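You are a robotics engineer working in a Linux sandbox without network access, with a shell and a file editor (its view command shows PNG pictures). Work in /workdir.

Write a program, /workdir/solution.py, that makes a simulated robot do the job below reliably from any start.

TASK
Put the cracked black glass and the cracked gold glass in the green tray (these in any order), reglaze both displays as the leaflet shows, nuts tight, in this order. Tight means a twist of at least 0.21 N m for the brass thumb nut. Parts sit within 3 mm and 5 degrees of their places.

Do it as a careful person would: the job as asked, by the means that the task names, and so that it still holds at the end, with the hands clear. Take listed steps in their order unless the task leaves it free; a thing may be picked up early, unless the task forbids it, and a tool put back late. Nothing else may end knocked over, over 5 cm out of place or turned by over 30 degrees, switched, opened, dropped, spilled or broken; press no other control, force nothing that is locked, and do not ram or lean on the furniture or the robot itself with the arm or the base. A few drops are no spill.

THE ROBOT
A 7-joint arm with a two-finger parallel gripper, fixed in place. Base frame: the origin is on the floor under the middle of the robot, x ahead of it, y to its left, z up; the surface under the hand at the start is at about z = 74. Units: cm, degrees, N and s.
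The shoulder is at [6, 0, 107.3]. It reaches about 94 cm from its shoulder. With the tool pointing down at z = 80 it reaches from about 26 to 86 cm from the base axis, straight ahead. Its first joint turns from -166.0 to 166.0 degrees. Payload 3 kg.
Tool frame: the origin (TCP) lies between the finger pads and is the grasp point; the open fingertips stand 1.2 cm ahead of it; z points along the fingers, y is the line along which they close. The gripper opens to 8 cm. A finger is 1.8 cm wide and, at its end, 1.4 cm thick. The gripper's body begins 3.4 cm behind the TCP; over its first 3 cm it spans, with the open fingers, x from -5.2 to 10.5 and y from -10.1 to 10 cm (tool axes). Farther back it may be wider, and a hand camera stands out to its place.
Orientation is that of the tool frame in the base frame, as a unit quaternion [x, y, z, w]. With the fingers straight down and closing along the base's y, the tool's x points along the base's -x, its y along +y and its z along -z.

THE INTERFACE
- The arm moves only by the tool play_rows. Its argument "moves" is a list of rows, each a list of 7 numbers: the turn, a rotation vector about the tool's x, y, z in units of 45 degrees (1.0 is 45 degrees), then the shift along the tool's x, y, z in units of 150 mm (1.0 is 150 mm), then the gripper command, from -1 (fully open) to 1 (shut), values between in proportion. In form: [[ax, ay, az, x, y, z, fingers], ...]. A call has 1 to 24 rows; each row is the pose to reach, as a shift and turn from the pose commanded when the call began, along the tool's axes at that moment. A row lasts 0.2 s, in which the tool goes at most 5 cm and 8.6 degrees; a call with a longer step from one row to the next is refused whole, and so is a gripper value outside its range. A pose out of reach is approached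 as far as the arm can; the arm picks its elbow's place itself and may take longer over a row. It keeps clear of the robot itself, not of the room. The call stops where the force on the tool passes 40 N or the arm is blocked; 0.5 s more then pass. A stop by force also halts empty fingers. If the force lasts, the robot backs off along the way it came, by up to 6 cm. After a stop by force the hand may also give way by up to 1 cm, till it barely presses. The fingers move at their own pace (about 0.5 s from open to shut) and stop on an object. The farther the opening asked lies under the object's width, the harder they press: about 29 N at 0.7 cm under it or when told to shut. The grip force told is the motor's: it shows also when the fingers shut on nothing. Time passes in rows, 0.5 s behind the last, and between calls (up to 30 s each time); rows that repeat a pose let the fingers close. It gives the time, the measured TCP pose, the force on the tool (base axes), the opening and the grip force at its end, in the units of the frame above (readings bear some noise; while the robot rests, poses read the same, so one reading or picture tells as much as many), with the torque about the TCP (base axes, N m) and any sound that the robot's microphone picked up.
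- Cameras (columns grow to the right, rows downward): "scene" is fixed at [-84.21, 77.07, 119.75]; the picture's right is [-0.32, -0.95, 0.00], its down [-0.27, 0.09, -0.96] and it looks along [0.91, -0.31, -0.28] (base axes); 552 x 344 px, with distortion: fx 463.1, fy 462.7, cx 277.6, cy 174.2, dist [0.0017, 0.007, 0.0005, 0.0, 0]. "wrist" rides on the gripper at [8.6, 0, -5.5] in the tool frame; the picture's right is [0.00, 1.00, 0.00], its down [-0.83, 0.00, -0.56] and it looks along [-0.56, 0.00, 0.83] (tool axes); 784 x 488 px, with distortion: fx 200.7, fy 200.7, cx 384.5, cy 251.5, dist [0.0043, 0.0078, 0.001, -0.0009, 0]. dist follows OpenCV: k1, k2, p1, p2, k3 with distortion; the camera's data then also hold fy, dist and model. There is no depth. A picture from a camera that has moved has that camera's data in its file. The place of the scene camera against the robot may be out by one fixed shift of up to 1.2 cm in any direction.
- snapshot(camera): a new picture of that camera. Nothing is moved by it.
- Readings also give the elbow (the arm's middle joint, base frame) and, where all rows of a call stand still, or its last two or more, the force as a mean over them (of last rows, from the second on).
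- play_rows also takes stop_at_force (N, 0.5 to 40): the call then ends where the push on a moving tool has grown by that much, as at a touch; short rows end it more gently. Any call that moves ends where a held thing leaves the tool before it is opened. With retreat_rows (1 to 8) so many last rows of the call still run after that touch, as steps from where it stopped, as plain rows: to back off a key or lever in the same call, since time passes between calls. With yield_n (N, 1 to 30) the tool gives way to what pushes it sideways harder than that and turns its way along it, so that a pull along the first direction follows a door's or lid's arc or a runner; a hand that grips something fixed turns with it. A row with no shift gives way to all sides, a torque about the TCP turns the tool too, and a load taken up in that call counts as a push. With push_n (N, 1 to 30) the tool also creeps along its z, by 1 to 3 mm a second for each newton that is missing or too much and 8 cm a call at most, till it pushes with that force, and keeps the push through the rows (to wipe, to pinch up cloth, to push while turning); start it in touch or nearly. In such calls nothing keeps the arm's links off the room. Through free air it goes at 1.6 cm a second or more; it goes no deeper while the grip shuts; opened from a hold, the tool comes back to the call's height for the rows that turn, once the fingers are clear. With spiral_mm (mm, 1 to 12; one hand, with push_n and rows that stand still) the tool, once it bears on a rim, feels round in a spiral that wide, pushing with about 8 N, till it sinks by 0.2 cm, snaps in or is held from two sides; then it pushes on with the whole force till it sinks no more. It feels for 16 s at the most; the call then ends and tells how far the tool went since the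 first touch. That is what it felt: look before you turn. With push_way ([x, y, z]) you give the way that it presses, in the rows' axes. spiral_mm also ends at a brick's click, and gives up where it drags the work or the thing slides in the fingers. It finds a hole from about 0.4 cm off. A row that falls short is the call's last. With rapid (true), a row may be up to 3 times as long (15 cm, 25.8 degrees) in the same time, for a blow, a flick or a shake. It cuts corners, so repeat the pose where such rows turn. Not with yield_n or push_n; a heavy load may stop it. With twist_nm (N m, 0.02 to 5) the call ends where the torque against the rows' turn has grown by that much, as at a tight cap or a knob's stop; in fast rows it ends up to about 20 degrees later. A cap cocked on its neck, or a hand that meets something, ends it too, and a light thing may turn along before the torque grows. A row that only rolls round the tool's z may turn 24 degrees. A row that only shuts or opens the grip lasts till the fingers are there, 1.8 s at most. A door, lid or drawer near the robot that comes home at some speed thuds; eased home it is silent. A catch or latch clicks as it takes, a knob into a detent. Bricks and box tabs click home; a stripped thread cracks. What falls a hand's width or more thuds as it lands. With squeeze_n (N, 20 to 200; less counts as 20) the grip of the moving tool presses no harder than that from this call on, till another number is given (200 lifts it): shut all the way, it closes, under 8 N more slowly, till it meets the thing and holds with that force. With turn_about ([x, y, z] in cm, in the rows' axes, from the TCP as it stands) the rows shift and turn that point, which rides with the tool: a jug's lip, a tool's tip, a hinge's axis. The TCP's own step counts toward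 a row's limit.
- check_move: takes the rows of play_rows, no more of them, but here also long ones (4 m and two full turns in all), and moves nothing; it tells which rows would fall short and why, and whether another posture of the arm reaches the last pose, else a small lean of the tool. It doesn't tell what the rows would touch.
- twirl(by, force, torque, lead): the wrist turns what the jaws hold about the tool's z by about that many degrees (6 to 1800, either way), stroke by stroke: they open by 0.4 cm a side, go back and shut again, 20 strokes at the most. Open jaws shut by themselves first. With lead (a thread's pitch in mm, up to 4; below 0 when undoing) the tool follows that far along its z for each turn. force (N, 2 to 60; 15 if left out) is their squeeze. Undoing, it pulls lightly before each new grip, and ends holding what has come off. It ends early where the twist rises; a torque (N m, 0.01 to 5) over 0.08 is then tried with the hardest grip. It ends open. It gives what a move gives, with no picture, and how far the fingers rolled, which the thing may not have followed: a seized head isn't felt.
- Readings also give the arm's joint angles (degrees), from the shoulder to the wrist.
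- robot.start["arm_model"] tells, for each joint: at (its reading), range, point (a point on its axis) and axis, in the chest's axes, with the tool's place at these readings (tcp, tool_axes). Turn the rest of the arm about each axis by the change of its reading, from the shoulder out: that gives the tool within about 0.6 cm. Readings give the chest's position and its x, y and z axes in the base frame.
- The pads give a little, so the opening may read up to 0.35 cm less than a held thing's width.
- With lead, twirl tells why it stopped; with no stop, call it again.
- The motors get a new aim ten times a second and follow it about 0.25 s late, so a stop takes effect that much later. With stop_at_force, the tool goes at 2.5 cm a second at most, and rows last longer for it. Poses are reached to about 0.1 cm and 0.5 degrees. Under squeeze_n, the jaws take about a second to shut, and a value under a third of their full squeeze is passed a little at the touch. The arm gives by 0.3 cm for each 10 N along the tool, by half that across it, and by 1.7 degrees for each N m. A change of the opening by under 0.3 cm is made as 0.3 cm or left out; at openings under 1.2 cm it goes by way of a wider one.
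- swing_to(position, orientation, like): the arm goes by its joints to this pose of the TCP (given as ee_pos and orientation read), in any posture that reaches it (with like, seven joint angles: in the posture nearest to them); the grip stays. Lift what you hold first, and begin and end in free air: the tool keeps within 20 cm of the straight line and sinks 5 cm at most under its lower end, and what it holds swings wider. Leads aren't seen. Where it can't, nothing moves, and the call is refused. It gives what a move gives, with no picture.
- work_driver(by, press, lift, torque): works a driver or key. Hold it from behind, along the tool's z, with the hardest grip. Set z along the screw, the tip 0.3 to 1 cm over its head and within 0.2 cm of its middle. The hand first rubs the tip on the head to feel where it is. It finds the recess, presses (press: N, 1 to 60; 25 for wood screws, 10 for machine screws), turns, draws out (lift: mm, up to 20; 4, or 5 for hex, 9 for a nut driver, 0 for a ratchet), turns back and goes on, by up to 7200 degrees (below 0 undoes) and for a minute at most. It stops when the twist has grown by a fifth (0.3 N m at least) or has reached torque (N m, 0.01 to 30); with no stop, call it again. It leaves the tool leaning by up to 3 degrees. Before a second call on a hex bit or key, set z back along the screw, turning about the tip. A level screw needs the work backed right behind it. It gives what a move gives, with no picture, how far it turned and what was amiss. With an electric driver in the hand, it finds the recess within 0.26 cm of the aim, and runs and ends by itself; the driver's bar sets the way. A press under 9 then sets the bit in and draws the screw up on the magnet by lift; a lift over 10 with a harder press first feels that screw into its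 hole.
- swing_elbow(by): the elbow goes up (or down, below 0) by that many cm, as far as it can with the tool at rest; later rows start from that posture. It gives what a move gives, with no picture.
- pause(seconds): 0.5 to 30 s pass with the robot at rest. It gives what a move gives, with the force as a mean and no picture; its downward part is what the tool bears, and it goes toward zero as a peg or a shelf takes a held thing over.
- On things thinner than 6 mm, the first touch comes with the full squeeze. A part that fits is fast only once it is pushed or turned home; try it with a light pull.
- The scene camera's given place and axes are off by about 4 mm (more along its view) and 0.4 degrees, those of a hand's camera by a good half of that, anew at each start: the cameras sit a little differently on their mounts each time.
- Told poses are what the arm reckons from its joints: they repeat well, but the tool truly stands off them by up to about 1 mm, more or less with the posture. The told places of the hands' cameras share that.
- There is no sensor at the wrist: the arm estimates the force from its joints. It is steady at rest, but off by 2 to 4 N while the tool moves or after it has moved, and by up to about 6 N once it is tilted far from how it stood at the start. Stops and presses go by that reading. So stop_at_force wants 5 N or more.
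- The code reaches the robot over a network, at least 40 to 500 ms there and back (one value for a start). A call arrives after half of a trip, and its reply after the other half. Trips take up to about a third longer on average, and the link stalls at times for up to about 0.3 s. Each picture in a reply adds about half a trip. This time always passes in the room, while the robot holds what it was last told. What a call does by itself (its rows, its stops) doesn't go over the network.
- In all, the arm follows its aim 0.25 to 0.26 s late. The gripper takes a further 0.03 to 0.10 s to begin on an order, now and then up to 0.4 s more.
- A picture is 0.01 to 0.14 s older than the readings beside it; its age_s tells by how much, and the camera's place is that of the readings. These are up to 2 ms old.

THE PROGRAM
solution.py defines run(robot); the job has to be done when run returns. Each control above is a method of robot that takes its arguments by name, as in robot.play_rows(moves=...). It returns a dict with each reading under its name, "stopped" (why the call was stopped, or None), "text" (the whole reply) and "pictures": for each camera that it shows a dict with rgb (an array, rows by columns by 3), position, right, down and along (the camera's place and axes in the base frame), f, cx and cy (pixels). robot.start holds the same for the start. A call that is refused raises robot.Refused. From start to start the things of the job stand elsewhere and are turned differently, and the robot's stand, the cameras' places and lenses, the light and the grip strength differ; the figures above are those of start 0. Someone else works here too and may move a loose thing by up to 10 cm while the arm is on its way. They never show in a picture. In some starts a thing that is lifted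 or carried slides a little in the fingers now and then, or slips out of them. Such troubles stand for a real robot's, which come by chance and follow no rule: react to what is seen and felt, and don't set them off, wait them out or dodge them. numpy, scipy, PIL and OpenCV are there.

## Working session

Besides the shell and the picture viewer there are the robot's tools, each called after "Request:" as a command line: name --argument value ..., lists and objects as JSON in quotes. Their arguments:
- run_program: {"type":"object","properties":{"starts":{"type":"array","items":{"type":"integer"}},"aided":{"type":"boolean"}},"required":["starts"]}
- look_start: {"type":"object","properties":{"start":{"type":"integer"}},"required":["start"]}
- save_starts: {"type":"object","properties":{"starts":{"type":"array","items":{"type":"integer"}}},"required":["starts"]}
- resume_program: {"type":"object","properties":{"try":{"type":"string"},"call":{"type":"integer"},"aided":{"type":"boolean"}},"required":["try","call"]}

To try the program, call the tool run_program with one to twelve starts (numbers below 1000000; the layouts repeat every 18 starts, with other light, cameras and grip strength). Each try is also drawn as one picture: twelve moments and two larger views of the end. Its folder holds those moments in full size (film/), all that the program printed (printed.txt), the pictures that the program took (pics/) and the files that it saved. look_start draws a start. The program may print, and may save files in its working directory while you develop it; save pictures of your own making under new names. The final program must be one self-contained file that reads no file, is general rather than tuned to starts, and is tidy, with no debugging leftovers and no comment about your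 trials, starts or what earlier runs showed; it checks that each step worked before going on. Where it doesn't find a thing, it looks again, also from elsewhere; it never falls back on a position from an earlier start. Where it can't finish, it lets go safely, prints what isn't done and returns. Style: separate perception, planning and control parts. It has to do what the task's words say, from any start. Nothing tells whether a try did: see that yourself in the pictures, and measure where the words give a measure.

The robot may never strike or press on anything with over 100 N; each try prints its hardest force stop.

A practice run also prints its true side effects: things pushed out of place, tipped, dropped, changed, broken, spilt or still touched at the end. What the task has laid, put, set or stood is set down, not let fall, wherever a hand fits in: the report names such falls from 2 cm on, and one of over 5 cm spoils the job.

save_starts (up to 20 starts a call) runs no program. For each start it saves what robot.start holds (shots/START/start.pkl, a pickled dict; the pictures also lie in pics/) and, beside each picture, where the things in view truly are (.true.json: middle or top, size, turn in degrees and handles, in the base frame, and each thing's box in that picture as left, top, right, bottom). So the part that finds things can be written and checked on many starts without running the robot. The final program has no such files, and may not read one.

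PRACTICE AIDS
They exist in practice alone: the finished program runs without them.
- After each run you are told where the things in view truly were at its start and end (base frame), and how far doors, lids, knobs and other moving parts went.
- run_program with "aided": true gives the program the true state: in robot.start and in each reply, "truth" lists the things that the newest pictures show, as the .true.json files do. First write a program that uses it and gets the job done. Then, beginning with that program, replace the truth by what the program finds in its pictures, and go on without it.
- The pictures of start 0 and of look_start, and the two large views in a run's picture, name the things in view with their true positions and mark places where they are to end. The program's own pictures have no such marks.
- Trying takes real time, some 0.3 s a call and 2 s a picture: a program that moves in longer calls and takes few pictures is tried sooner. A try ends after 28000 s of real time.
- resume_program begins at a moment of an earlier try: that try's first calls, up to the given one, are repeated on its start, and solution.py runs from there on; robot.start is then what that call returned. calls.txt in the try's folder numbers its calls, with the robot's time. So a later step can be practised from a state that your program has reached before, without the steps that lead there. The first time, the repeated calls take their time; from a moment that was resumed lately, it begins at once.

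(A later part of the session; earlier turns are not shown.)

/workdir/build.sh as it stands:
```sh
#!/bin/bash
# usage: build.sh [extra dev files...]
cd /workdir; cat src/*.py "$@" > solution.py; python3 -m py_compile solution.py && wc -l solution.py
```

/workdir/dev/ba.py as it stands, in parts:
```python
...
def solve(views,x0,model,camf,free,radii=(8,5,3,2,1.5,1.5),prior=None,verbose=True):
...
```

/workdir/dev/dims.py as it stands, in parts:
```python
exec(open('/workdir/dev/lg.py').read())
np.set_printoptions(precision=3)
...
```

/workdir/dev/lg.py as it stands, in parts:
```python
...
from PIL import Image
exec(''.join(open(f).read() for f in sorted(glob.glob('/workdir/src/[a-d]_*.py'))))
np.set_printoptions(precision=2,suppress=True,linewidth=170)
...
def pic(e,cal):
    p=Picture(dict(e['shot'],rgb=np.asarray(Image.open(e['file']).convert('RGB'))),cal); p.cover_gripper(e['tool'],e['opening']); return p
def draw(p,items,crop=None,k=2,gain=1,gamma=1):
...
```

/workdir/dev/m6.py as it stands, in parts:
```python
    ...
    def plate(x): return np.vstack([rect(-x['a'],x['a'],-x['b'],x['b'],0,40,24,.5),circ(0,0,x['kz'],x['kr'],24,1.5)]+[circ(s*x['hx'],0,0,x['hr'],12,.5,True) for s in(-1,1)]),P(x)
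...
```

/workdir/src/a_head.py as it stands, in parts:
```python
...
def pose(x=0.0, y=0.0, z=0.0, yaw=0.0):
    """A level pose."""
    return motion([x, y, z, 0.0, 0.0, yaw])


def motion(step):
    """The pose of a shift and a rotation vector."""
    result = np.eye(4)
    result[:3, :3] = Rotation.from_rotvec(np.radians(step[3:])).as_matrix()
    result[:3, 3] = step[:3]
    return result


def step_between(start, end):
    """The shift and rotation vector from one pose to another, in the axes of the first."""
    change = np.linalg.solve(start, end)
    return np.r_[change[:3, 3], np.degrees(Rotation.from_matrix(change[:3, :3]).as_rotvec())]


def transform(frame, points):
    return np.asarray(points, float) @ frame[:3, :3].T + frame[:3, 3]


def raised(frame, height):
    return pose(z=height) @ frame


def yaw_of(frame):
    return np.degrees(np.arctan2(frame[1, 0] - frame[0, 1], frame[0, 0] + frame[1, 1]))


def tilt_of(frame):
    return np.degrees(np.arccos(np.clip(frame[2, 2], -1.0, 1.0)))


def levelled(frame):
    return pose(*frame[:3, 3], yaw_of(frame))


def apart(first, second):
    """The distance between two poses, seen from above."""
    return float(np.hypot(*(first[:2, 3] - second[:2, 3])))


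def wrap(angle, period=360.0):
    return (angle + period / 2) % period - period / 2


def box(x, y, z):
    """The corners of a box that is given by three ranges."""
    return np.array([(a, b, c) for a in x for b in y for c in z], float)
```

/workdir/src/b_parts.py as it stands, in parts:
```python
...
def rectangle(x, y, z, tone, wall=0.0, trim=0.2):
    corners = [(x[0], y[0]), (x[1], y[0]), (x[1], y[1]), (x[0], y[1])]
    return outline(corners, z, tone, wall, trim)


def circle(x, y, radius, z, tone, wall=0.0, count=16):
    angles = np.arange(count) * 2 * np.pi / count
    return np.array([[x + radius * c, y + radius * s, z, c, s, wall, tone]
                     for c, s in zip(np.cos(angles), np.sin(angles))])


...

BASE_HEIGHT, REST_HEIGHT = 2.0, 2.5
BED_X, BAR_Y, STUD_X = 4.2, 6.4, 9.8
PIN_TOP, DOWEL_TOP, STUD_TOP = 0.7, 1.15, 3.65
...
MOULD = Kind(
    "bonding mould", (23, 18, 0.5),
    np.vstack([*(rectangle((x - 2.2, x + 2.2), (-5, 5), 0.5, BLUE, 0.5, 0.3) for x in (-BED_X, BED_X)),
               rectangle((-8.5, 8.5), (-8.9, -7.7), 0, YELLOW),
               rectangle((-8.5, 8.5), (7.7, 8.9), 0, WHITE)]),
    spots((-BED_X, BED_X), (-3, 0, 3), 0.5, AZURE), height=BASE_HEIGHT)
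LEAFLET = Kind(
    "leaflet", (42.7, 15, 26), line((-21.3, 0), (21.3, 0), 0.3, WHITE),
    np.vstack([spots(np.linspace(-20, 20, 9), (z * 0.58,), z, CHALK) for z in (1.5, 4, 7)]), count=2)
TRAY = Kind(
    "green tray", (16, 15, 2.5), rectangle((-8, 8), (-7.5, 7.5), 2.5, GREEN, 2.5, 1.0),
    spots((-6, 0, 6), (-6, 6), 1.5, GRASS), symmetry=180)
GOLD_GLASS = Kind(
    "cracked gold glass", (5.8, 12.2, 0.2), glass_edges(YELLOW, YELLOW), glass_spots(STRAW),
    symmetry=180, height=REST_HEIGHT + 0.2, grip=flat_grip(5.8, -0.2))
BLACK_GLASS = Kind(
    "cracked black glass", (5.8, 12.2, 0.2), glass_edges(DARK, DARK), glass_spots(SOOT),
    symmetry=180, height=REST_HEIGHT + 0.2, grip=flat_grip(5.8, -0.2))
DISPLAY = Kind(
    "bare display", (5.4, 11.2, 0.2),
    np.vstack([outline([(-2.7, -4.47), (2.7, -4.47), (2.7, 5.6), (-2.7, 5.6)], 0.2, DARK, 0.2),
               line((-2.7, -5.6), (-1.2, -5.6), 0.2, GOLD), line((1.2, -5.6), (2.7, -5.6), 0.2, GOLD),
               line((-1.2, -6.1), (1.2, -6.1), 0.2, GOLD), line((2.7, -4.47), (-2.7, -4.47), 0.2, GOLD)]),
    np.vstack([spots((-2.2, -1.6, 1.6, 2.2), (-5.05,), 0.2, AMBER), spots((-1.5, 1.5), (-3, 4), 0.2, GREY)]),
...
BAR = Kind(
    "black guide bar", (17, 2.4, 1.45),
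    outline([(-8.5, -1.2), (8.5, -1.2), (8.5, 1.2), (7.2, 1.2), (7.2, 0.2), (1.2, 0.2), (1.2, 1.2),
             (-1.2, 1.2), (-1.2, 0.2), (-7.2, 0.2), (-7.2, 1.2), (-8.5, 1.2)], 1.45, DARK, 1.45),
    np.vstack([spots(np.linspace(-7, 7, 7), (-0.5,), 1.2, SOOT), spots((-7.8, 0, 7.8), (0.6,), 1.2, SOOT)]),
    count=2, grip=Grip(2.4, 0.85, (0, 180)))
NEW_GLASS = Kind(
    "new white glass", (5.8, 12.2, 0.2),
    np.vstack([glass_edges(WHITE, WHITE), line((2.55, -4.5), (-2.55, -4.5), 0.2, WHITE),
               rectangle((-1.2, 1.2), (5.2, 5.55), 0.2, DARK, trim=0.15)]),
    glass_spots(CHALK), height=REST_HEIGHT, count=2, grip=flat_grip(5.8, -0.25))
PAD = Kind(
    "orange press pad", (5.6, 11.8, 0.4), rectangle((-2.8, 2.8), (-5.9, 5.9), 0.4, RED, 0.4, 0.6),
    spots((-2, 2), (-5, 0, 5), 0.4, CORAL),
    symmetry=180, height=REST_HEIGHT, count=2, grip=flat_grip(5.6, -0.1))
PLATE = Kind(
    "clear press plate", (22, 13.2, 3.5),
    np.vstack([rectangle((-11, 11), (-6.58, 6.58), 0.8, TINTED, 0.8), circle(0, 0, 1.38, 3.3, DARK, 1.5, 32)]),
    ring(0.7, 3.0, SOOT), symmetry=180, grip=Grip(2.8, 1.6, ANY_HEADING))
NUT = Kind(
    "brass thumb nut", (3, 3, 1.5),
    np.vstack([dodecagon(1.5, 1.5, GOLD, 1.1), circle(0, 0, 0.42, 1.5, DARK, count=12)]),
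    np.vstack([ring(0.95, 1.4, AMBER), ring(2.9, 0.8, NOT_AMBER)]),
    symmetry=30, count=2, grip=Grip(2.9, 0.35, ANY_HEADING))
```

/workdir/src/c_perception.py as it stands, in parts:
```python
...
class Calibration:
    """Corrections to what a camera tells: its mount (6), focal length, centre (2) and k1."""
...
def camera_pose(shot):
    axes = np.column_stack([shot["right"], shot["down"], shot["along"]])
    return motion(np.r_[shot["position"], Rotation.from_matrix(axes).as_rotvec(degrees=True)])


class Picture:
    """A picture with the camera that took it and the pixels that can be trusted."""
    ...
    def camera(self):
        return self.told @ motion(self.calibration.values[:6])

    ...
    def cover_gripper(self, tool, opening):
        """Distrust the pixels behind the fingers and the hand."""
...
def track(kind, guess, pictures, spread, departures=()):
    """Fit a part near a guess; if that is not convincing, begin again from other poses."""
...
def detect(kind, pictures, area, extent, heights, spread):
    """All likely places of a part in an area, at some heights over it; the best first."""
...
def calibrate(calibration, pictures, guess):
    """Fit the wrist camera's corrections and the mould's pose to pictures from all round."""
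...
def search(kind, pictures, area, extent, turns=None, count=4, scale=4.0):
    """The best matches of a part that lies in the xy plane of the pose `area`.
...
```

View /tmp/a.png

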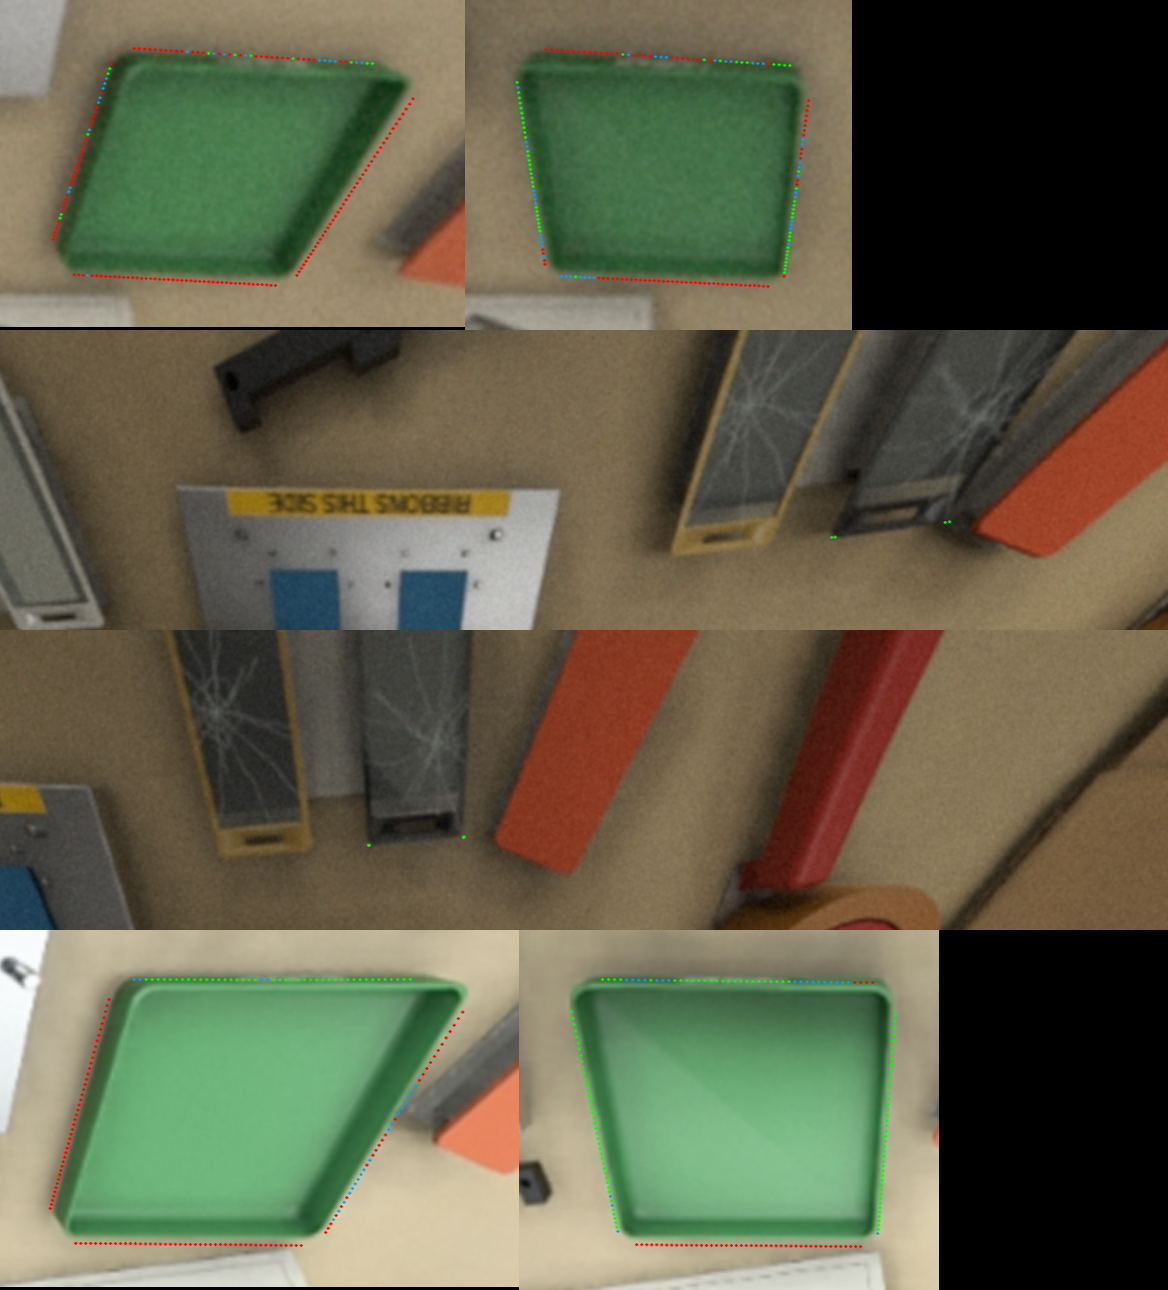

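```bash
cd /workdir && sed -i 's/rectangle((-8, 8), (-7.5, 7.5), 2.5, GREEN, 2.5, 1.0)/rectangle((-8, 8), (-7.4, 7.4), 2.3, GREEN, 2.0, 1.2)/' src/b_parts.py && cat > src/d_planning.py <<'EOF'


# ============================================================================
# Planning
# ============================================================================

POINTING_DOWN = motion([0, 0, 0, 0, 180, 0])
FINGERTIPS = 1.2                  # ahead of the TCP
WRIST_TURN = (-108.0, 195.0)      # the tool's heading, counted from the arm's own direction
WRIST_BEHIND, WRIST_ASIDE, WRIST_REACH = 20.7, 8.8, 70.5
HAND = box((-5.2, 10.5), (-10.1, 10.1), (-3.4,))
LEANS = (0, 6, 12, 18, 24, 30, -6, -12)
RELEASE_GAP = 0.3                 # between each finger and a part that is let go


def tool_pose(x, y, z, heading, pitch=0.0, roll=0.0):
    """The tool pointing down, with its camera looking towards `heading`."""
    return pose(x, y, z, heading) @ motion([0, 0, 0, roll, pitch, 0]) @ POINTING_DOWN


def heading_of(tool):
    return yaw_of(tool @ POINTING_DOWN)


def at_height(frame, z):
    return raised(frame, z - frame[2, 3])


class Kinematics:
    """What the arm can reach, and the way between two poses that its wrist allows."""

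    def __init__(self, start):
        self.shoulder = np.add(start["chest position"], start["arm_model"]["point"][0])

    def bearing(self, tool):
        wrist = tool[:3, 3] - WRIST_BEHIND * tool[:3, 2] - self.shoulder
        return np.degrees(np.arctan2(wrist[1], wrist[0]))

    def wrist_turn(self, tool, near=np.mean(WRIST_TURN)):
        return near + wrap(heading_of(tool) - self.bearing(tool) - near)

    def reaches(self, tool):
        to_flange = tool[:3, 3] - WRIST_BEHIND * tool[:3, 2] - self.shoulder
        axial = to_flange @ tool[:3, 2]
        radial = np.sqrt(to_flange @ to_flange - axial ** 2) - WRIST_ASIDE
        return (np.hypot(axial, radial) < WRIST_REACH and radial > 15
                and WRIST_TURN[0] < self.wrist_turn(tool) < WRIST_TURN[1])

    def path(self, start, wrist_turn, targets, stride):
        """Poses along straight lines through the targets, at most `stride` cm apart."""
        def numbers(tool, turn):
            lean = tool[:3, :3] @ tool_pose(0, 0, 0, heading_of(tool))[:3, :3].T
            return np.r_[tool[:3, 3], Rotation.from_matrix(lean).as_rotvec(degrees=True),
                         self.bearing(tool) + turn]

        waypoints = [numbers(start, self.wrist_turn(start, wrist_turn))]
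        for target in targets:
            turn = self.wrist_turn(target, wrist_turn)
            if abs(turn - wrist_turn) > 20:
                turn = self.wrist_turn(target)
            wrist_turn, change = turn, numbers(target, turn) - waypoints[-1]
            count = max(1, int(np.ceil(max(np.linalg.norm(change[:3]) / stride,
                                           np.hypot(np.linalg.norm(change[3:6]), change[6]) / 7.5))))
            strides = np.r_[0.35, 0.7, np.ones(count - 1), 0.7, 0.35] if count > 2 else np.ones(count)
            waypoints += list(waypoints[-1] + np.outer(np.cumsum(strides) / strides.sum(), change))
        return [motion(w[:6]) @ tool_pose(0, 0, 0, w[6]) for w in waypoints[1:]]


def posts(x, y, radius, height):
    """The top rims of four posts that stand mirrored about the mould's middle."""
    return np.vstack([circle(a * x, b * y, radius, height, 0, count=8)[:, :3]
                      for a in (-1, 1) for b in (-1, 1)])


MOULD_POINTS = np.vstack(
    [rectangle((-11.5, 11.5), (-9, 9), 0, 0)[:, :3],
     posts(STUD_X, 0, 0.4, STUD_TOP), posts(7.8, 6.8, 0.3, DOWEL_TOP)]
    + [posts(BED_X + dx, y, 0.2, PIN_TOP) for dx, y in ((-3, 4.2), (3, 4.2), (-1.9, 5.9), (1.9, 5.9))])
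LEAFLET_POINTS = np.array([(x, 0.58 * z - 0.5, z) for x in np.arange(-22, 22.1, 2) for z in range(0, 27)])


def clearances(tool, opening, obstacles):
    """How far the fingers and the hand, coming down to this pose, stay from some points."""
    x, y, z = transform(np.linalg.inv(tool), obstacles).T
    half = opening / 2
    pieces = [((-0.9, 0.9), (half, half + 1.4), FINGERTIPS),
              ((-1.1, 1.1), (half, half + 2.9), -0.8),
              ((-5.2, 10.5), (0.0, 10.1), -3.4)]
    tip, shank, hand = (np.max([x0 - x, x - x1, y0 - abs(y), abs(y) - y1, z - lowest], axis=0).min()
                        for (x0, x1), (y0, y1), lowest in pieces)
    return min(tip, shank), hand


def crowding(tool, opening, obstacles):
    """A cost for coming close to something; infinite for touching it."""
    fingers, hand = clearances(tool, opening, obstacles)
    if min(fingers, hand) < 0.05:
        return np.inf
    return 40 * max(0.45 - fingers, 0) + 12 * max(1.5 - hand, 0)


@dataclass
class Seat:
    """Where a part is to end, and how it gets there."""
    pose: np.ndarray
    guided: float                 # the height over the seat from which guides surround it
    drop: float = 0.03            # the height over the seat at which it is let go
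    slack: tuple = (0.25, 0.16, 1.5)      # how far it may end off: sideways, in height, in tilt

    def poses(self, kind):
        return [self.pose @ pose(yaw=turn) for turn in np.arange(0, 360, kind.symmetry)]

    def holds(self, kind, frame, lift=0.0):
        sideways, height, tilt = self.slack
        turn = wrap(yaw_of(frame) - yaw_of(self.pose), kind.symmetry)
        return (apart(frame, self.pose) < sideways and (kind is NUT or abs(turn) < 10 * sideways)
                and frame[2, 3] - self.pose[2, 3] - lift < height and tilt_of(frame) < tilt)


@dataclass
class Grasp:
    tool: np.ndarray              # in the part's frame
    opening: float                # of the fingers on their way down


def plan_grasp(kind, part, goals, obstacles, centre, kinematics):
    """The best way to hold a part both where it lies and at one of the goals, or None.

    The hand stays as far as it can on the side of `centre`, where the bench is known to be free.
    """
    grip, best, least = kind.grip, None, np.inf
    for lean, offset, heading in product(LEANS, grip.offsets, grip.headings):
        cost = (1.5 if lean < 0 else 1.0) * abs(lean) + abs(offset) - 0.4 * offset
        if cost >= least:
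            continue
        tips = grip.tips + 0.45 * abs(np.sin(np.radians(lean)))
        grasp = pose(yaw=heading) @ tool_pose(offset, 0, tips, 0, lean) @ pose(z=-FINGERTIPS)
        tool = part @ grasp
        if not (kinematics.reaches(tool) and kinematics.reaches(raised(tool, 6))):
            continue
        picking, opening = min((crowding(tool, grip.span + 2 * gap, obstacles) + 5 * (0.7 - gap),
                                grip.span + 2 * gap) for gap in (0.7, 0.45, 0.25))
        overhang = np.linalg.norm(transform(tool, HAND) - centre, axis=1).max()
        cost += picking + abs(kinematics.wrist_turn(tool) - 20) / 60 + 0.5 * max(overhang - 30, 0)
        for goal in goals:
            placed = goal @ grasp
            total = cost + abs(kinematics.wrist_turn(placed) - 20) / 60
            if total < least and kinematics.reaches(placed) and kinematics.reaches(raised(placed, 6)):
                total += crowding(placed, grip.span + 2 * RELEASE_GAP, obstacles)
                if total < least:
                    best, least = Grasp(grasp, opening), total
    return best


def choose_goal(kind, goals, hold, obstacles, kinematics):
    """Of equally good poses for a part in the hand, the one that the arm suits best, or None."""
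    def cost(goal):
        tool = goal @ np.linalg.inv(hold)
        if not (kinematics.reaches(tool) and kinematics.reaches(raised(tool, 4))):
            return np.inf
        return (crowding(tool, kind.grip.span + 2 * RELEASE_GAP, obstacles)
                + abs(kinematics.wrist_turn(tool) - 20) / 60)

    goal = min(goals, key=cost)
    return goal if np.isfinite(cost(goal)) else None


def slides(hold):
    """Poses in the tool's frame that a part may have slid or swung to between the fingers."""
    contact = pose(z=FINGERTIPS - 0.4)
    steps = sorted(product((0, 0.5, -0.5, 1.1, -1.1, 1.8, -1.8), (0, 5, -5, 12, -12, 22, -22)),
                   key=lambda s: abs(s[0]) + abs(s[1]) / 8)
    return [contact @ motion([x, 0, 0.1, 0, swing, 0]) @ np.linalg.inv(contact) @ hold for x, swing in steps]


def pocket(near_bar, far_bar, x, z):
    """The middle of the pocket between two guide bars that face each other."""
    near, far = transform(near_bar, (x, 0.2, 0)), transform(far_bar, (-x, 0.2, 0))
    along = far - near
    return pose(*(near + far)[:2] / 2, z, np.degrees(np.arctan2(-along[0], along[1])))
EOF
cat > src/e_control.py <<'EOF'


# ============================================================================
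# Control
# ============================================================================

class Unfinished(Exception):
    """A step of the job cannot be done."""


class Arm:
    """Moves the tool to poses in the base frame and takes pictures with its camera.

    Each move returns why the robot stopped early, or None.
    """
    WIDEST = 8.0

    def __init__(self, robot):
        self.robot = robot
        self.reading = robot.start
        self.kinematics = Kinematics(robot.start)
        self.calibration = Calibration()
        self.mount = np.linalg.solve(self.tool, camera_pose(robot.start["pictures"]["wrist"]))
        self.asked_opening = self.WIDEST

    @property
    def tool(self):
        turn = Rotation.from_quat(self.reading["orientation"]).as_rotvec(degrees=True)
        return motion(np.r_[self.reading["ee_pos"], turn])

    @property
    def opening(self):
        return self.reading["grip_width"]

    def play(self, poses, **options):
        fingers = 1 - 2 * self.asked_opening / self.WIDEST
        origin = self.tool
        for first in range(0, len(poses), 24):
            batch = poses[first:first + 24]
            steps = [step_between(origin, p) for p in batch]
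            rows = [[*map(float, s[3:] / 45), *map(float, s[:3] / 15), float(fingers)] for s in steps]
            self.reading = self.robot.play_rows(moves=rows, **options)
            if self.reading["stopped"]:
                return self.reading["stopped"]
            origin = batch[-1]
        return None

    def move(self, *targets, stride=4.5):
        poses = self.kinematics.path(self.tool, -self.reading["joint angles"][6], targets, stride)
        return self.play(poses + poses[-1:] * 2)

    def travel(self, target, ceiling, stride=4.5):
        """Go up to the height `ceiling`, across, and gently down to a pose."""
        start = self.tool
        over = at_height(target, max(ceiling, target[2, 3]))
        if apart(start, target) < 1.5 and np.linalg.norm(step_between(start, target)[3:]) < 8:
            return self.move(at_height(target, max(start[2, 3], target[2, 3])), target, stride=1.5)
        stopped = self.move(at_height(start, max(ceiling, start[2, 3])), over, stride=stride)
        return stopped or (self.move(target, stride=1.5) if over[2, 3] > target[2, 3] else None)

    def settle(self, target):
        """Take out what is left of the way to a pose, in hops too long for the motors to ignore."""
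        for _ in range(3):
            error = step_between(self.tool, target)
            if np.linalg.norm(error[:3]) < 0.025 and np.linalg.norm(error[3:]) < 0.15:
                break
            stopped = self.move(raised(target, 0.3), raised(target, 0.3), target, stride=1.0)
            if stopped:
                return stopped
        return None

    def lower(self, target, force=7.0):
        """Go slowly to a pose just below; a touch ends the move."""
        start = self.tool
        step = step_between(start, target)
        count = max(1, int(np.linalg.norm(step[:3]) / 0.24))
        poses = [start @ motion(step * k / count) for k in range(1, count + 1)]
        return self.play(poses + [target] * 2, stop_at_force=force)

    def lift(self, height):
        return self.move(raised(self.tool, height), stride=1.0)

    def set_opening(self, opening):
        self.asked_opening = float(np.clip(opening, 0, self.WIDEST))
        return self.play([self.tool] * 3)

    def twirl(self, angle, torque, pitch):
        self.reading = self.robot.twirl(by=float(angle), force=20, torque=torque, lead=10 * pitch)
        self.asked_opening = self.opening
        return self.reading["stopped"]

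    def look(self):
        shot = self.robot.snapshot(camera="wrist")["pictures"]["wrist"]
        picture = Picture(shot, self.calibration, self.tool @ self.mount)
        picture.cover_gripper(self.tool, self.opening)
        return picture


@dataclass(eq=False)
class Part:
    kind: Kind
    pose: np.ndarray
    placed: bool = False


# How far a pose may be off, in the part's axes: lying where it was supplied, lying anyhow.
SUPPLIED = (0.5, 0.5, 0.04, 0.1, 0.1, 3.0)
ANYHOW = (0.5, 0.5, 0.3, 3.0, 3.0, 3.0)
CONVINCING = 0.5                  # the least merit of a sighting that is believed


class Bench:
    """What is known of the things on the bench; carries the camera round to find out."""
    # Tool poses in the mould's frame, as the arguments of tool_pose.
    CALIBRATION_VIEWS = [(0, 3, 14, 90), (-10, 4, 12, 90), (-3, 0, 11, 180), (-6, 0, 15, 180, 22),
                         (10, 4, 12, 90), (3, 0, 11, 5), (0, 7, 14, 90, 25),
                         (-5, 3, 13, 90, 0, 22), (5, 3, 13, 90, 0, -22)]
    SURVEYS = [[(28, -8, 24, 90), (0, -8, 24, 90), (-30, -8, 24, 90)],
               [(-36, 0, 20, 110), (-20, -14, 20, 70), (-12, 5, 20, 90),
                (12, 5, 20, 90), (16, -14, 20, 110), (28, 0, 20, 70)]]
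    LOOSE_KINDS = (TRAY, NEW_GLASS, PAD, GOLD_GLASS, BAR, NUT, PLATE, BLACK_GLASS)

    def __init__(self, arm):
        self.arm = arm
        self.mould = None
        self.leaflets = []
        self.parts = []

    @property
    def surface(self):
        return self.mould @ pose(z=-BASE_HEIGHT)

    def obstacles(self, without=None):
        """Points on the tops of all that the hand must not touch."""
        return np.vstack([transform(self.mould, MOULD_POINTS)]
                         + [transform(leaflet, LEAFLET_POINTS) for leaflet in self.leaflets]
                         + [transform(p.pose, p.kind.edges[:, :3]) for p in self.parts if p is not without])

    def skyline(self, without=None):
        """The height at which things pass safely over the work."""
        tops = [p.pose[2, 3] + p.kind.size[2] for p in self.parts if p is not without]
        return max([self.mould[2, 3] + STUD_TOP] + tops) + 1.2

    def view(self, tool):
        """A picture from a pose, or as near to it as the arm reaches."""
        inwards = (self.arm.kinematics.shoulder - tool[:3, 3]) * [1, 1, 0]
        for share in np.arange(0, 0.4, 0.03):
            nearer = pose(*share * inwards) @ tool
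            if self.arm.kinematics.reaches(nearer):
                self.arm.travel(nearer, self.mould[2, 3] + 10)
                break
        return self.arm.look()

    def find_mould(self):
        """Find the mould and calibrate the wrist camera on it."""
        for picture in self.distant_pictures():
            score, guess = search(MOULD, [picture], pose(30, 0, BENCH_HEIGHT + BASE_HEIGHT),
                                  (55, 80), count=1, scale=2.0)[0]
            if score < 0.3:
                continue
            self.mould = guess
            self.arm.move(at_height(self.arm.tool, max(self.arm.tool[2, 3], guess[2, 3] + 24)))
            sightings = detect(MOULD, [self.view(guess @ tool_pose(0, 3, 22, 90))], guess, (10, 10),
                               (0, -3, 3), (1, 1, 1, 0.01, 0.01, 3))
            if not sightings or sightings[0].merit < 0.4:
                continue
            self.mould = levelled(sightings[0].pose)
            pictures = [self.view(self.mould @ tool_pose(*view)) for view in self.CALIBRATION_VIEWS]
            sighting = calibrate(self.arm.calibration, pictures, self.mould)
            if sighting.support > 0.6:
                self.mould = sighting.pose
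                return
        raise Unfinished("the bonding mould was not found")

    def distant_pictures(self):
        yield self.arm.look()
        yield Picture(self.arm.robot.start["pictures"]["scene"], Calibration())
        for bearing in (30, -30, 80, -80):
            self.arm.travel(pose(yaw=bearing) @ tool_pose(42, 0, BENCH_HEIGHT + 34, 0), BENCH_HEIGHT + 34)
            yield self.arm.look()

    def take_stock(self):
        pictures = [self.view(self.mould @ tool_pose(*view)) for view in self.SURVEYS[0]]
        matches = search(LEAFLET, pictures, self.surface @ pose(-15, 25), (70, 12),
                         turns=np.arange(-21, 22, 1.5), count=6, scale=2.0)
        for score, leaflet in matches:
            if score > 0.25 and all(apart(leaflet, other) > 36 for other in self.leaflets):
                self.leaflets.append(leaflet)
        for kind in self.LOOSE_KINDS:
            for sighting in self.recognise(kind, pictures, self.surface, (54, 33))[:kind.count]:
                self.parts.append(Part(kind, sighting.pose))

    def recognise(self, kind, pictures, area, extent, anyhow=False):
        """Sightings of a kind that no known part accounts for."""
        heights = {kind.height, 0.0, 0.5, 2.7, 3.5} if anyhow else {kind.height}
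        sightings = detect(kind, pictures, area, extent, heights, ANYHOW if anyhow else SUPPLIED)
        return [s for s in sightings if s.merit > CONVINCING and not any(
            apart(s.pose, p.pose) < 0.6 * min(kind.size[:2]) and (p.kind is kind or not p.placed)
            and abs(s.pose[2, 3] - p.pose[2, 3]) < 1.5 for p in self.parts)]

    def look_for(self, kind, last_seen=None):
        """Find a part of a kind: round where it was last seen, else all over the bench."""
        searches = [([self.mould @ tool_pose(*view) for view in views], self.surface, (54, 33))
                    for views in self.SURVEYS]
        if last_seen is not None:
            x, y, _ = np.linalg.solve(self.mould, last_seen)[:3, 3]
            views = [self.mould @ tool_pose(np.clip(x, -45, 28) + side, np.clip(y - 2, -22, 10), 15, 90)
                     for side in (-4, 4)]
            searches.insert(0, (views, self.surface @ pose(x, y), (15, 15)))
        for views, area, extent in searches:
            pictures = [self.view(tool) for tool in views]
            sightings = (self.recognise(kind, pictures, area, extent)
                         + self.recognise(kind, pictures, area, extent, anyhow=True))
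            if sightings:
                best = max(sightings, key=lambda s: s.merit - 0.004 * apart(s.pose, area))
                best = next(s for s in sightings if apart(s.pose, best.pose) < 1 and s.merit > best.merit - 0.08)
                self.parts.append(Part(kind, best.pose))
                return self.parts[-1]
        raise Unfinished(f"the {kind.name} was not found")

    def find(self, kind, near):
        """The waiting part of a kind that lies nearest to a pose."""
        waiting = [p for p in self.parts if p.kind is kind and not p.placed]
        return min(waiting, key=lambda p: apart(p.pose, near)) if waiting else self.look_for(kind)

    def find_again(self, part):
        self.parts.remove(part)
        return self.look_for(part.kind, part.pose)


class Handler:
    """Picks parts up and sets them down, looking before and after each move that counts."""
    NUDGES = [(0, 0), (0, 0), (0.06, 0), (-0.06, 0), (0, 0.06), (0, -0.06),
              (0.07, 0.07), (-0.07, -0.07), (0.07, -0.07), (-0.07, 0.07)]

    def __init__(self, arm, bench):
        self.arm, self.bench = arm, bench
        self.hold = None          # the pose of the part in the hand, in the tool's frame

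    def transfer(self, part, seat_of):
        """Bring a part to the seat that `seat_of` gives; returns the part as it lies there."""
        for _ in range(6):
            if self.pick(part, seat_of()) and self.place(part, seat_of) and self.check(part, seat_of()):
                part.placed = True
                return part
            part = self.bench.find_again(part)
        raise Unfinished(f"the {part.kind.name} would not go into its place")

    def pick(self, part, seat):
        arm, kind = self.arm, part.kind
        grasp = self.approach(part, seat)
        if grasp is None:
            return False
        tool = part.pose @ grasp.tool
        arm.move(raised(tool, 1.6), stride=1.0)
        arm.settle(raised(tool, 1.6))
        arm.lower(tool, force=10)
        sighting = fit(kind, part.pose, [arm.look()], ANYHOW)
        if (sighting.merit < 0.8 * CONVINCING or apart(sighting.pose, part.pose) > 0.25
                or arm.tool[2, 3] > tool[2, 3] + 0.2):
            arm.lift(4)
            return False
        arm.set_opening(kind.grip.span - 0.8)
        self.hold = np.linalg.solve(arm.tool, part.pose)
        if abs(arm.opening - kind.grip.span) > 0.45:
            self.let_go(part)
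            return False
        arm.lift(2)
        return self.holds(part)

    def approach(self, part, seat):
        """Bring the open fingers over a part; returns the grasp once the camera confirms the place."""
        arm, bench, kind = self.arm, self.bench, part.kind
        for _ in range(4):
            grasp = plan_grasp(kind, part.pose, seat.poses(kind), bench.obstacles(part),
                               bench.mould[:3, 3], arm.kinematics)
            if grasp is None:
                raise Unfinished(f"the {kind.name} lies where the hand cannot take it")
            arm.asked_opening = grasp.opening
            arm.travel(raised(part.pose @ grasp.tool, 3.5), bench.skyline() + FINGERTIPS + 1)
            supplied = abs(part.pose[2, 3] - bench.surface[2, 3] - kind.height) < 0.15 and tilt_of(part.pose) < 1
            sighting = fit(kind, part.pose, [arm.look()], SUPPLIED if supplied else ANYHOW, (10, 6, 4, 2.5, 1.5))
            if sighting.merit < 0.8 * CONVINCING:
                return None
            change, part.pose = step_between(part.pose, sighting.pose), sighting.pose
            if np.linalg.norm(change[:3]) < 0.3:
                return grasp
        return None

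    def holds(self, part):
        """Whether the part is still between the fingers; if not, it is taken to lie under them."""
        part.pose = self.arm.tool @ self.hold
        if self.arm.opening < part.kind.grip.span - 0.5:
            self.hold = None
        return self.hold is not None

    def measure_hold(self, part):
        """See how the part sits in the fingers now; returns whether it still does."""
        if not self.holds(part):
            return False
        tool = self.arm.tool
        sighting = track(part.kind, part.pose, [self.arm.look()], ANYHOW, [tool @ s for s in slides(self.hold)])
        if sighting.merit > 0.6 * CONVINCING:
            self.hold, part.pose = np.linalg.solve(tool, sighting.pose), sighting.pose
        return True

    def tool_for(self, goal, height):
        return raised(goal, height) @ np.linalg.inv(self.hold)

    def place(self, part, seat_of):
        """Carry the part in the hand to its seat and let it go there."""
        arm, bench, kind = self.arm, self.bench, part.kind
        seat = seat_of()
        goal = choose_goal(kind, seat.poses(kind), self.hold, bench.obstacles(part), arm.kinematics)
        if goal is None:
            raise Unfinished(f"the {kind.name} cannot be reached into its place")
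        above = self.tool_for(goal, bench.skyline(part) - goal[2, 3])
        arm.travel(above, above[2, 3], stride=3.0)
        if not self.measure_hold(part):
            return False
        for nudge in self.NUDGES:
            aim = goal @ pose(*nudge)
            if not self.hover(part, aim, seat.guided + 0.35):
                return False
            arm.lower(self.tool_for(aim, seat.drop))
            if not self.measure_hold(part):
                return False
            if seat.holds(kind, part.pose, seat.drop + 0.06):
                self.let_go(part)
                return True
            arm.lift(goal[2, 3] + seat.guided + 1.0 - part.pose[2, 3])
        raise Unfinished(f"the {kind.name} would not go into its place")

    def hover(self, part, goal, height):
        """Hold the part exactly over a pose, by what the camera sees of it."""
        self.arm.move(self.tool_for(goal, height), stride=1.0)
        for _ in range(3):
            if not self.measure_hold(part):
                return False
            target = self.tool_for(goal, height)
            correction = np.linalg.norm(step_between(self.arm.tool, target)[:3])
            self.arm.settle(target)
            if correction < 0.2:
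                break
        return self.holds(part)

    def let_go(self, part):
        self.arm.set_opening(max(self.arm.opening, part.kind.grip.span) + 2 * RELEASE_GAP)
        self.hold = None
        self.arm.lift(4)

    def check(self, part, seat):
        """Whether a part that was let go lies in its seat."""
        pictures = [self.arm.look()]
        for _ in range(2):
            sighting = fit(part.kind, at_height(part.pose, seat.pose[2, 3]), pictures, ANYHOW)
            if sighting.merit > 0.8 * CONVINCING and seat.holds(part.kind, sighting.pose):
                part.pose = sighting.pose
                return True
            self.arm.move(raised(self.arm.tool @ motion([1.5, 2.0, 0, 0, 0, 0]), 3))
            pictures.append(self.arm.look())
        return False
EOF
cat > src/f_job.py <<'EOF'


# ============================================================================
# The job
# ============================================================================

DISPLAY_Z, GLASS_Z, PAD_Z, PLATE_Z = 0.58, 0.78, 0.98, 1.45
PLATE_TOP = PLATE_Z + 0.8
THREAD_START, THREAD_PITCH = STUD_TOP - 0.55, 0.125
TIGHTENING_TORQUE = 0.4           # N m; well over the 0.21 asked for, as the arm's sense of it is rough


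class Job:
    def __init__(self, robot):
        self.arm = Arm(robot)
        self.bench = Bench(self.arm)
        self.handler = Handler(self.arm, self.bench)
        self.bars, self.nuts = [], []
        self.steps = [("find the mould and the parts", self.get_ready),
                      ("put the cracked glasses in the tray", self.scrap_glasses),
                      ("lay the displays on their beds", self.lay_displays),
                      ("set the guide bars on their dowels", self.set_bars),
                      ("lay the new glasses", self.lay_glasses),
                      ("lay the press pads", self.lay_pads),
                      ("set the press plate over the studs", self.set_plate),
                      ("put the nuts on the studs", self.start_nuts),
                      ("tighten the nuts", self.tighten_nuts)]

    def bring(self, kind, seat):
        return self.handler.transfer(self.bench.find(kind, seat.pose), lambda: seat)

    def get_ready(self):
        self.bench.find_mould()
        self.bench.take_stock()

    def scrap_glasses(self):
        bench = self.bench
        tray = bench.find(TRAY, bench.mould)
        self.rests = []
        for kind, x, drop in ((GOLD_GLASS, 1.7, 0.4), (BLACK_GLASS, -1.7, 0.6)):
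            glass = bench.find(kind, bench.mould)
            self.rests.append(glass.pose)
            self.handler.transfer(glass, lambda: Seat(tray.pose @ pose(x, 0, 0.45), 0.5, drop, (1.5, 0.8, 8)))

    def lay_displays(self):
        bench = self.bench
        for rest, x in zip(self.rests, (BED_X, -BED_X)):
            bench.look_for(DISPLAY, rest)
        for x in (BED_X, -BED_X):
            self.bring(DISPLAY, Seat(bench.mould @ pose(x, 0, DISPLAY_Z), PIN_TOP - DISPLAY_Z))

    def set_bars(self):
        self.bars = [self.bring(BAR, Seat(self.bench.mould @ pose(0, y, 0, yaw), DOWEL_TOP))
                     for y, yaw in ((-BAR_Y, 0), (BAR_Y, 180))]

    def pocket_seat(self, x, z, *more):
        near, far = self.bars
        return Seat(pocket(near.pose, far.pose, x, self.bench.mould[2, 3] + z), BAR.size[2] - z, *more)

    def lay_glasses(self):
        for x in (BED_X, -BED_X):
            self.bring(NEW_GLASS, self.pocket_seat(x, GLASS_Z))

    def lay_pads(self):
        for x in (BED_X, -BED_X):
            self.bring(PAD, self.pocket_seat(x, PAD_Z, 0.2))

    def set_plate(self):
        self.bring(PLATE, Seat(self.bench.mould @ pose(z=PLATE_Z), STUD_TOP - PLATE_Z))

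    def start_nuts(self):
        self.nuts = [self.bring(NUT, Seat(self.bench.mould @ pose(x, 0, THREAD_START),
                                          STUD_TOP - THREAD_START, -0.05, (0.25, 0.3, 6)))
                     for x in (STUD_X, -STUD_X)]

    def gap_under(self, nut):
        """Straddle a nut on its stud and see how far it stands over the plate."""
        arm, mould = self.arm, self.bench.mould
        x = np.sign(np.linalg.solve(mould, nut.pose)[0, 3]) * STUD_X
        stud = mould @ pose(x)
        if apart(arm.tool, stud) > 0.5:
            arm.asked_opening = NUT.grip.span + 1.4
            above = tool_pose(*stud[:2, 3], nut.pose[2, 3] + 3.5, 0)
            above = tool_pose(*above[:3, 3], arm.kinematics.bearing(above) + 40)
            arm.travel(above, self.bench.skyline() + FINGERTIPS + 0.5)
        picture = arm.look()
        guesses = [at_height(stud, mould[2, 3] + z) @ pose(yaw=yaw)
                   for z in np.arange(PLATE_TOP, THREAD_START + 0.2, 0.3) for yaw in (0, 15)]
        sighting = max((fit(NUT, guess, [picture], (0.02, 0.02, 0.5, 0.3, 0.3, 8)) for guess in guesses),
                       key=lambda s: s.merit)
        if sighting.merit > 0.6 * CONVINCING:
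            nut.pose = sighting.pose
        tool = tool_pose(*stud[:2, 3], nut.pose[2, 3] + 0.45 + FINGERTIPS, heading_of(arm.tool))
        arm.settle(raised(tool, 0.5))
        arm.lower(tool)
        return nut.pose[2, 3] - mould[2, 3] - PLATE_TOP

    def tighten_nuts(self):
        arm = self.arm
        for nut in self.nuts:
            for _ in range(6):
                way = self.gap_under(nut) - 0.1
                if way < 0.04 or arm.twirl(min(360 * way / THREAD_PITCH, 900), TIGHTENING_TORQUE, THREAD_PITCH):
                    break
        firm = 0
        for nut in self.nuts[::-1] * 6:
            self.gap_under(nut)
            stopped = arm.twirl(180, TIGHTENING_TORQUE, THREAD_PITCH)
            firm = firm + 1 if stopped else 0
            if firm == 3:
                return
        raise Unfinished("the nuts do not come tight")

    def withdraw(self):
        self.arm.set_opening(self.arm.opening + 0.6)
        self.arm.lift(10)


def run(robot):
    job = Job(robot)
    for index, (_, step) in enumerate(job.steps):
        try:
            step()
        except (Unfinished, robot.Refused) as trouble:
            print(f"Stopped: {trouble}. Not done: " + "; ".join(name for name, _ in job.steps[index:]) + ".")
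            break
    else:
        print("Both displays are reglazed and the nuts are tight.")
    job.withdraw()
EOF
sed -i 's/^BASE_HEIGHT, REST_HEIGHT = 2.0, 2.5/BENCH_HEIGHT = 74.0               # roughly; it is measured on the mould\nBASE_HEIGHT, REST_HEIGHT = 2.0, 2.5/' src/b_parts.py
cat > dev/trace.py <<'EOF'


# ---- dev tracing (not part of the final program) ----
import pickle, sys, time as _time
np.set_printoptions(precision=2, suppress=True, linewidth=170)
LOG = []; _out = open('trace.txt', 'w'); _S = {}
def note(*a): print(*a, file=_out, flush=True)
def _where(n=2):
    f = sys._getframe(n); names = []
    while f and len(names) < 3:
        if f.f_code.co_name not in ('<listcomp>', '<genexpr>', '<lambda>', 'move', '_w'): names.append(f.f_code.co_name)
        f = f.f_back
    return '<'.join(names)
def _rel(P):
    M = _S['job'].bench.mould
    if M is None: M = np.eye(4)
    R = np.linalg.solve(M, P); r = step_between(levelled(R), R)
    return f'({R[0,3]:.2f} {R[1,3]:.2f} {R[2,3]:.2f} y{yaw_of(R):.1f} t{r[3]:.1f},{r[4]:.1f})'
class _Proxy:
    def __init__(s, r): s.r = r; s.start = r.start; s.Refused = r.Refused; s.n = 0
    def __getattr__(s, name):
        def _w(**k):
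            s.n += 1; r = getattr(s.r, name)(**k)
            if name == 'snapshot':
                a = _S['job'].arm; shot = r['pictures']['wrist']
                LOG.append(dict(label=_where(3), call=s.n, tool=a.tool, mount=a.mount, opening=a.opening, truth=r.get('truth') or [], fits=[], shot={k: v for k, v in shot.items() if k != 'rgb'}))
            elif name == 'twirl': note(f'  #{s.n} twirl {k["by"]:.0f} rolled {r.get("fingers rolled")} strokes {r.get("strokes")} z{r["ee_pos"][2]} q7 {r["joint angles"][6]} t{r["t"]}', r['stopped'] or '')
            elif r.get('stopped'): note(f'  #{s.n} STOP {_where(3)}: {r["stopped"][:110]} F={r["wrist_force"]} w={r["grip_width"]}')
            elif 'short' in r['text']: note(f'  #{s.n} SHORT {_where(3)}', r['text'][-200:])
            return r
        return _w
def _wrapfit(fn):
    def _w(kind, guess, pictures, *a, **k):
        s = fn(kind, guess, pictures, *a, **k); c = sys._getframe(1).f_code.co_name
        if c not in ('track', '<listcomp>', '<genexpr>', 'detect'):
            d = step_between(guess, s.pose); LOG[-1]['fits'].append((kind.name, guess, s.pose, s.merit))
            T = [t for t in LOG[-1]['truth'] if t['name'] == kind.name]; tr = ''
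            if T: t = min(T, key=lambda t: np.hypot(*(np.array(t['centre'][:2]) - s.pose[:2, 3]))); tr = f' err{s.pose[:2,3]-t["centre"][:2]}'
            note(f'  #{_S["robot"].n} {c[:12]:12s} {_rel(s.pose)} m{s.merit:.2f} moved {np.linalg.norm(d[:3]):.2f}/{np.linalg.norm(d[3:]):.1f}{tr}')
        return s
    return _w
fit = _wrapfit(fit); track = _wrapfit(track)
def _trace(cls, name, before=None, after=None):
    fn = getattr(cls, name)
    def _w(self, *a, **k):
        if before: note(before(self, *a, **k))
        r = fn(self, *a, **k)
        if after: note(after(self, r, *a, **k))
        return r
    setattr(cls, name, _w)
_trace(Handler, 'transfer', lambda s, p, *a: f'{p.kind.name} at {_rel(p.pose)} t={s.arm.reading["t"]} #{_S["robot"].n}')
_trace(Handler, 'approach', None, lambda s, r, *a: '  grasp ' + ('NONE' if r is None else f'h{heading_of(r.tool):.0f} {r.tool[:2,3]} lean {180-tilt_of(r.tool):.0f} open {r.opening:.1f}'))
_trace(Bench, 'look_for', lambda s, k, *a: f'  LOOK_FOR {k.name} #{_S["robot"].n}', lambda s, r, *a: f'   found {_rel(r.pose)}')
_trace(Bench, 'find_mould', None, lambda s, r: (LOG.append((s.mould, s.arm.calibration.values.copy())), f'mould {s.mould[:3,3]} {yaw_of(s.mould):.2f} cal {s.arm.calibration.values}')[1])
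_trace(Bench, 'take_stock', None, lambda s, r: 'stock ' + ' '.join(p.kind.name.split()[-1] for p in s.parts) + ' leaflets ' + ' '.join(_rel(l) for l in s.leaflets))
_trace(Job, 'gap_under', None, lambda s, r, n: f'  #{_S["robot"].n} gap {r:.2f} {_rel(n.pose)}')
_trace(Job, '__init__', lambda s, r: _S.update(job=s) or 'start')
_run = run
def run(robot):
    _S['robot'] = _Proxy(robot); t = _time.time()
    try: _run(_S['robot'])
    finally:
        note(f'real {_time.time()-t:.0f}s cpu {_time.process_time():.0f}s pictures {len(LOG)}'); pickle.dump(LOG, open('log.pkl', 'wb'))
EOF
python3 - <<'EOF'
p=open('/workdir/dev/lg.py').read()
p=p.replace("""convert('RGB'))),cal); p.cover""","""convert('RGB'))),cal,e['tool']@e['mount'] if 'mount' in e else None); p.cover""")
p=p.replace("[a-d]_*.py","[a-f]_*.py")
open('/workdir/dev/lg.py','w').write(p)
EOF
./build.sh dev/trace.py
```

```text
1262 solution.py
```

Request:
run_program --starts '[3]' --aided true

```text
start 3: the program ran to its end; ended at 307 s after 172 calls; force stops 0; side effects: none; picture: runs/015_start3/film.png
truly, at the start (base frame, cm): cracked black glass middle [38.9, 36.4, 76.8], turned -86.0 degrees; scrap top [66.1, 29.1, 74.4], turned -93.0 degrees; cracked gold glass middle [39.6, 27.2, 76.8], turned -86.0 degrees; bare display middle [37.3, 36.2, 76.6], turned -86.0 degrees; new white glass middle [44.0, -15.2, 76.6], turned -85.0 degrees; orange press pad middle [40.3, 46.1, 76.7], turned -108.0 degrees; black guide bar middle [67.6, 5.7, 74.7], turned -108.0 degrees; bare display middle [38.0, 27.1, 76.6], turned -86.0 degrees; new white glass middle [44.7, -24.4, 76.6], turned -85.0 degrees; orange press pad middle [68.0, 47.1, 76.7], turned -101.0 degrees; black guide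 bar middle [36.2, 6.2, 74.7], turned 108.0 degrees; clear press plate middle [63.8, -22.3, 75.7], turned 112.0 degrees; brass thumb nut middle [33.0, -27.8, 74.7], turned 129.0 degrees; brass thumb nut middle [32.5, -17.7, 74.7], turned 82.0 degrees; display rest middle [37.6, 31.7, 75.2], turned -86.0 degrees; press pad rest middle [40.3, 46.1, 75.2], turned -108.0 degrees
truly, at the end (base frame, cm): cracked black glass middle [66.1, 27.3, 74.7], turned 87.0 degrees; scrap top [66.1, 29.1, 74.4], turned -93.0 degrees; cracked gold glass middle [66.3, 30.7, 74.5], turned 87.0 degrees; bare display middle [51.5, 10.2, 76.7], turned -90.0 degrees; new white glass middle [44.0, -15.2, 76.6], turned -85.0 degrees; orange press pad middle [40.3, 46.1, 76.7], turned -108.0 degrees; black guide bar middle [67.6, 5.7, 74.7], turned -108.0 degrees; bare display middle [51.5, 1.9, 76.7], turned -90.0 degrees; new white glass middle [44.7, -24.4, 76.6], turned -85.0 degrees; orange press pad middle [68.0, 47.1, 76.7], turned -101.0 degrees; black guide bar middle [45.1, 6.1, 76.7], turned 90.0 degrees; clear press plate middle [63.8, -22.3, 75.7], turned 112.0 degrees; brass thumb nut middle [33.0, -27.8, 74.7], turned 129.0 degrees; brass thumb nut middle [32.5, -17.7, 74.7], turned 82.0 degrees; new glass rest middle [44.4, -19.8, 75.2], turned -85.0 degrees; bonding mould middle [51.5, 6.1, 76.8], turned -90.0 degrees
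Stopped: the black guide bar was not found. Not done: set the guide bars on their dowels; lay the new glasses; lay the press pads; set the press plate over the studs; put the nuts on the studs; tighten the nuts.
```

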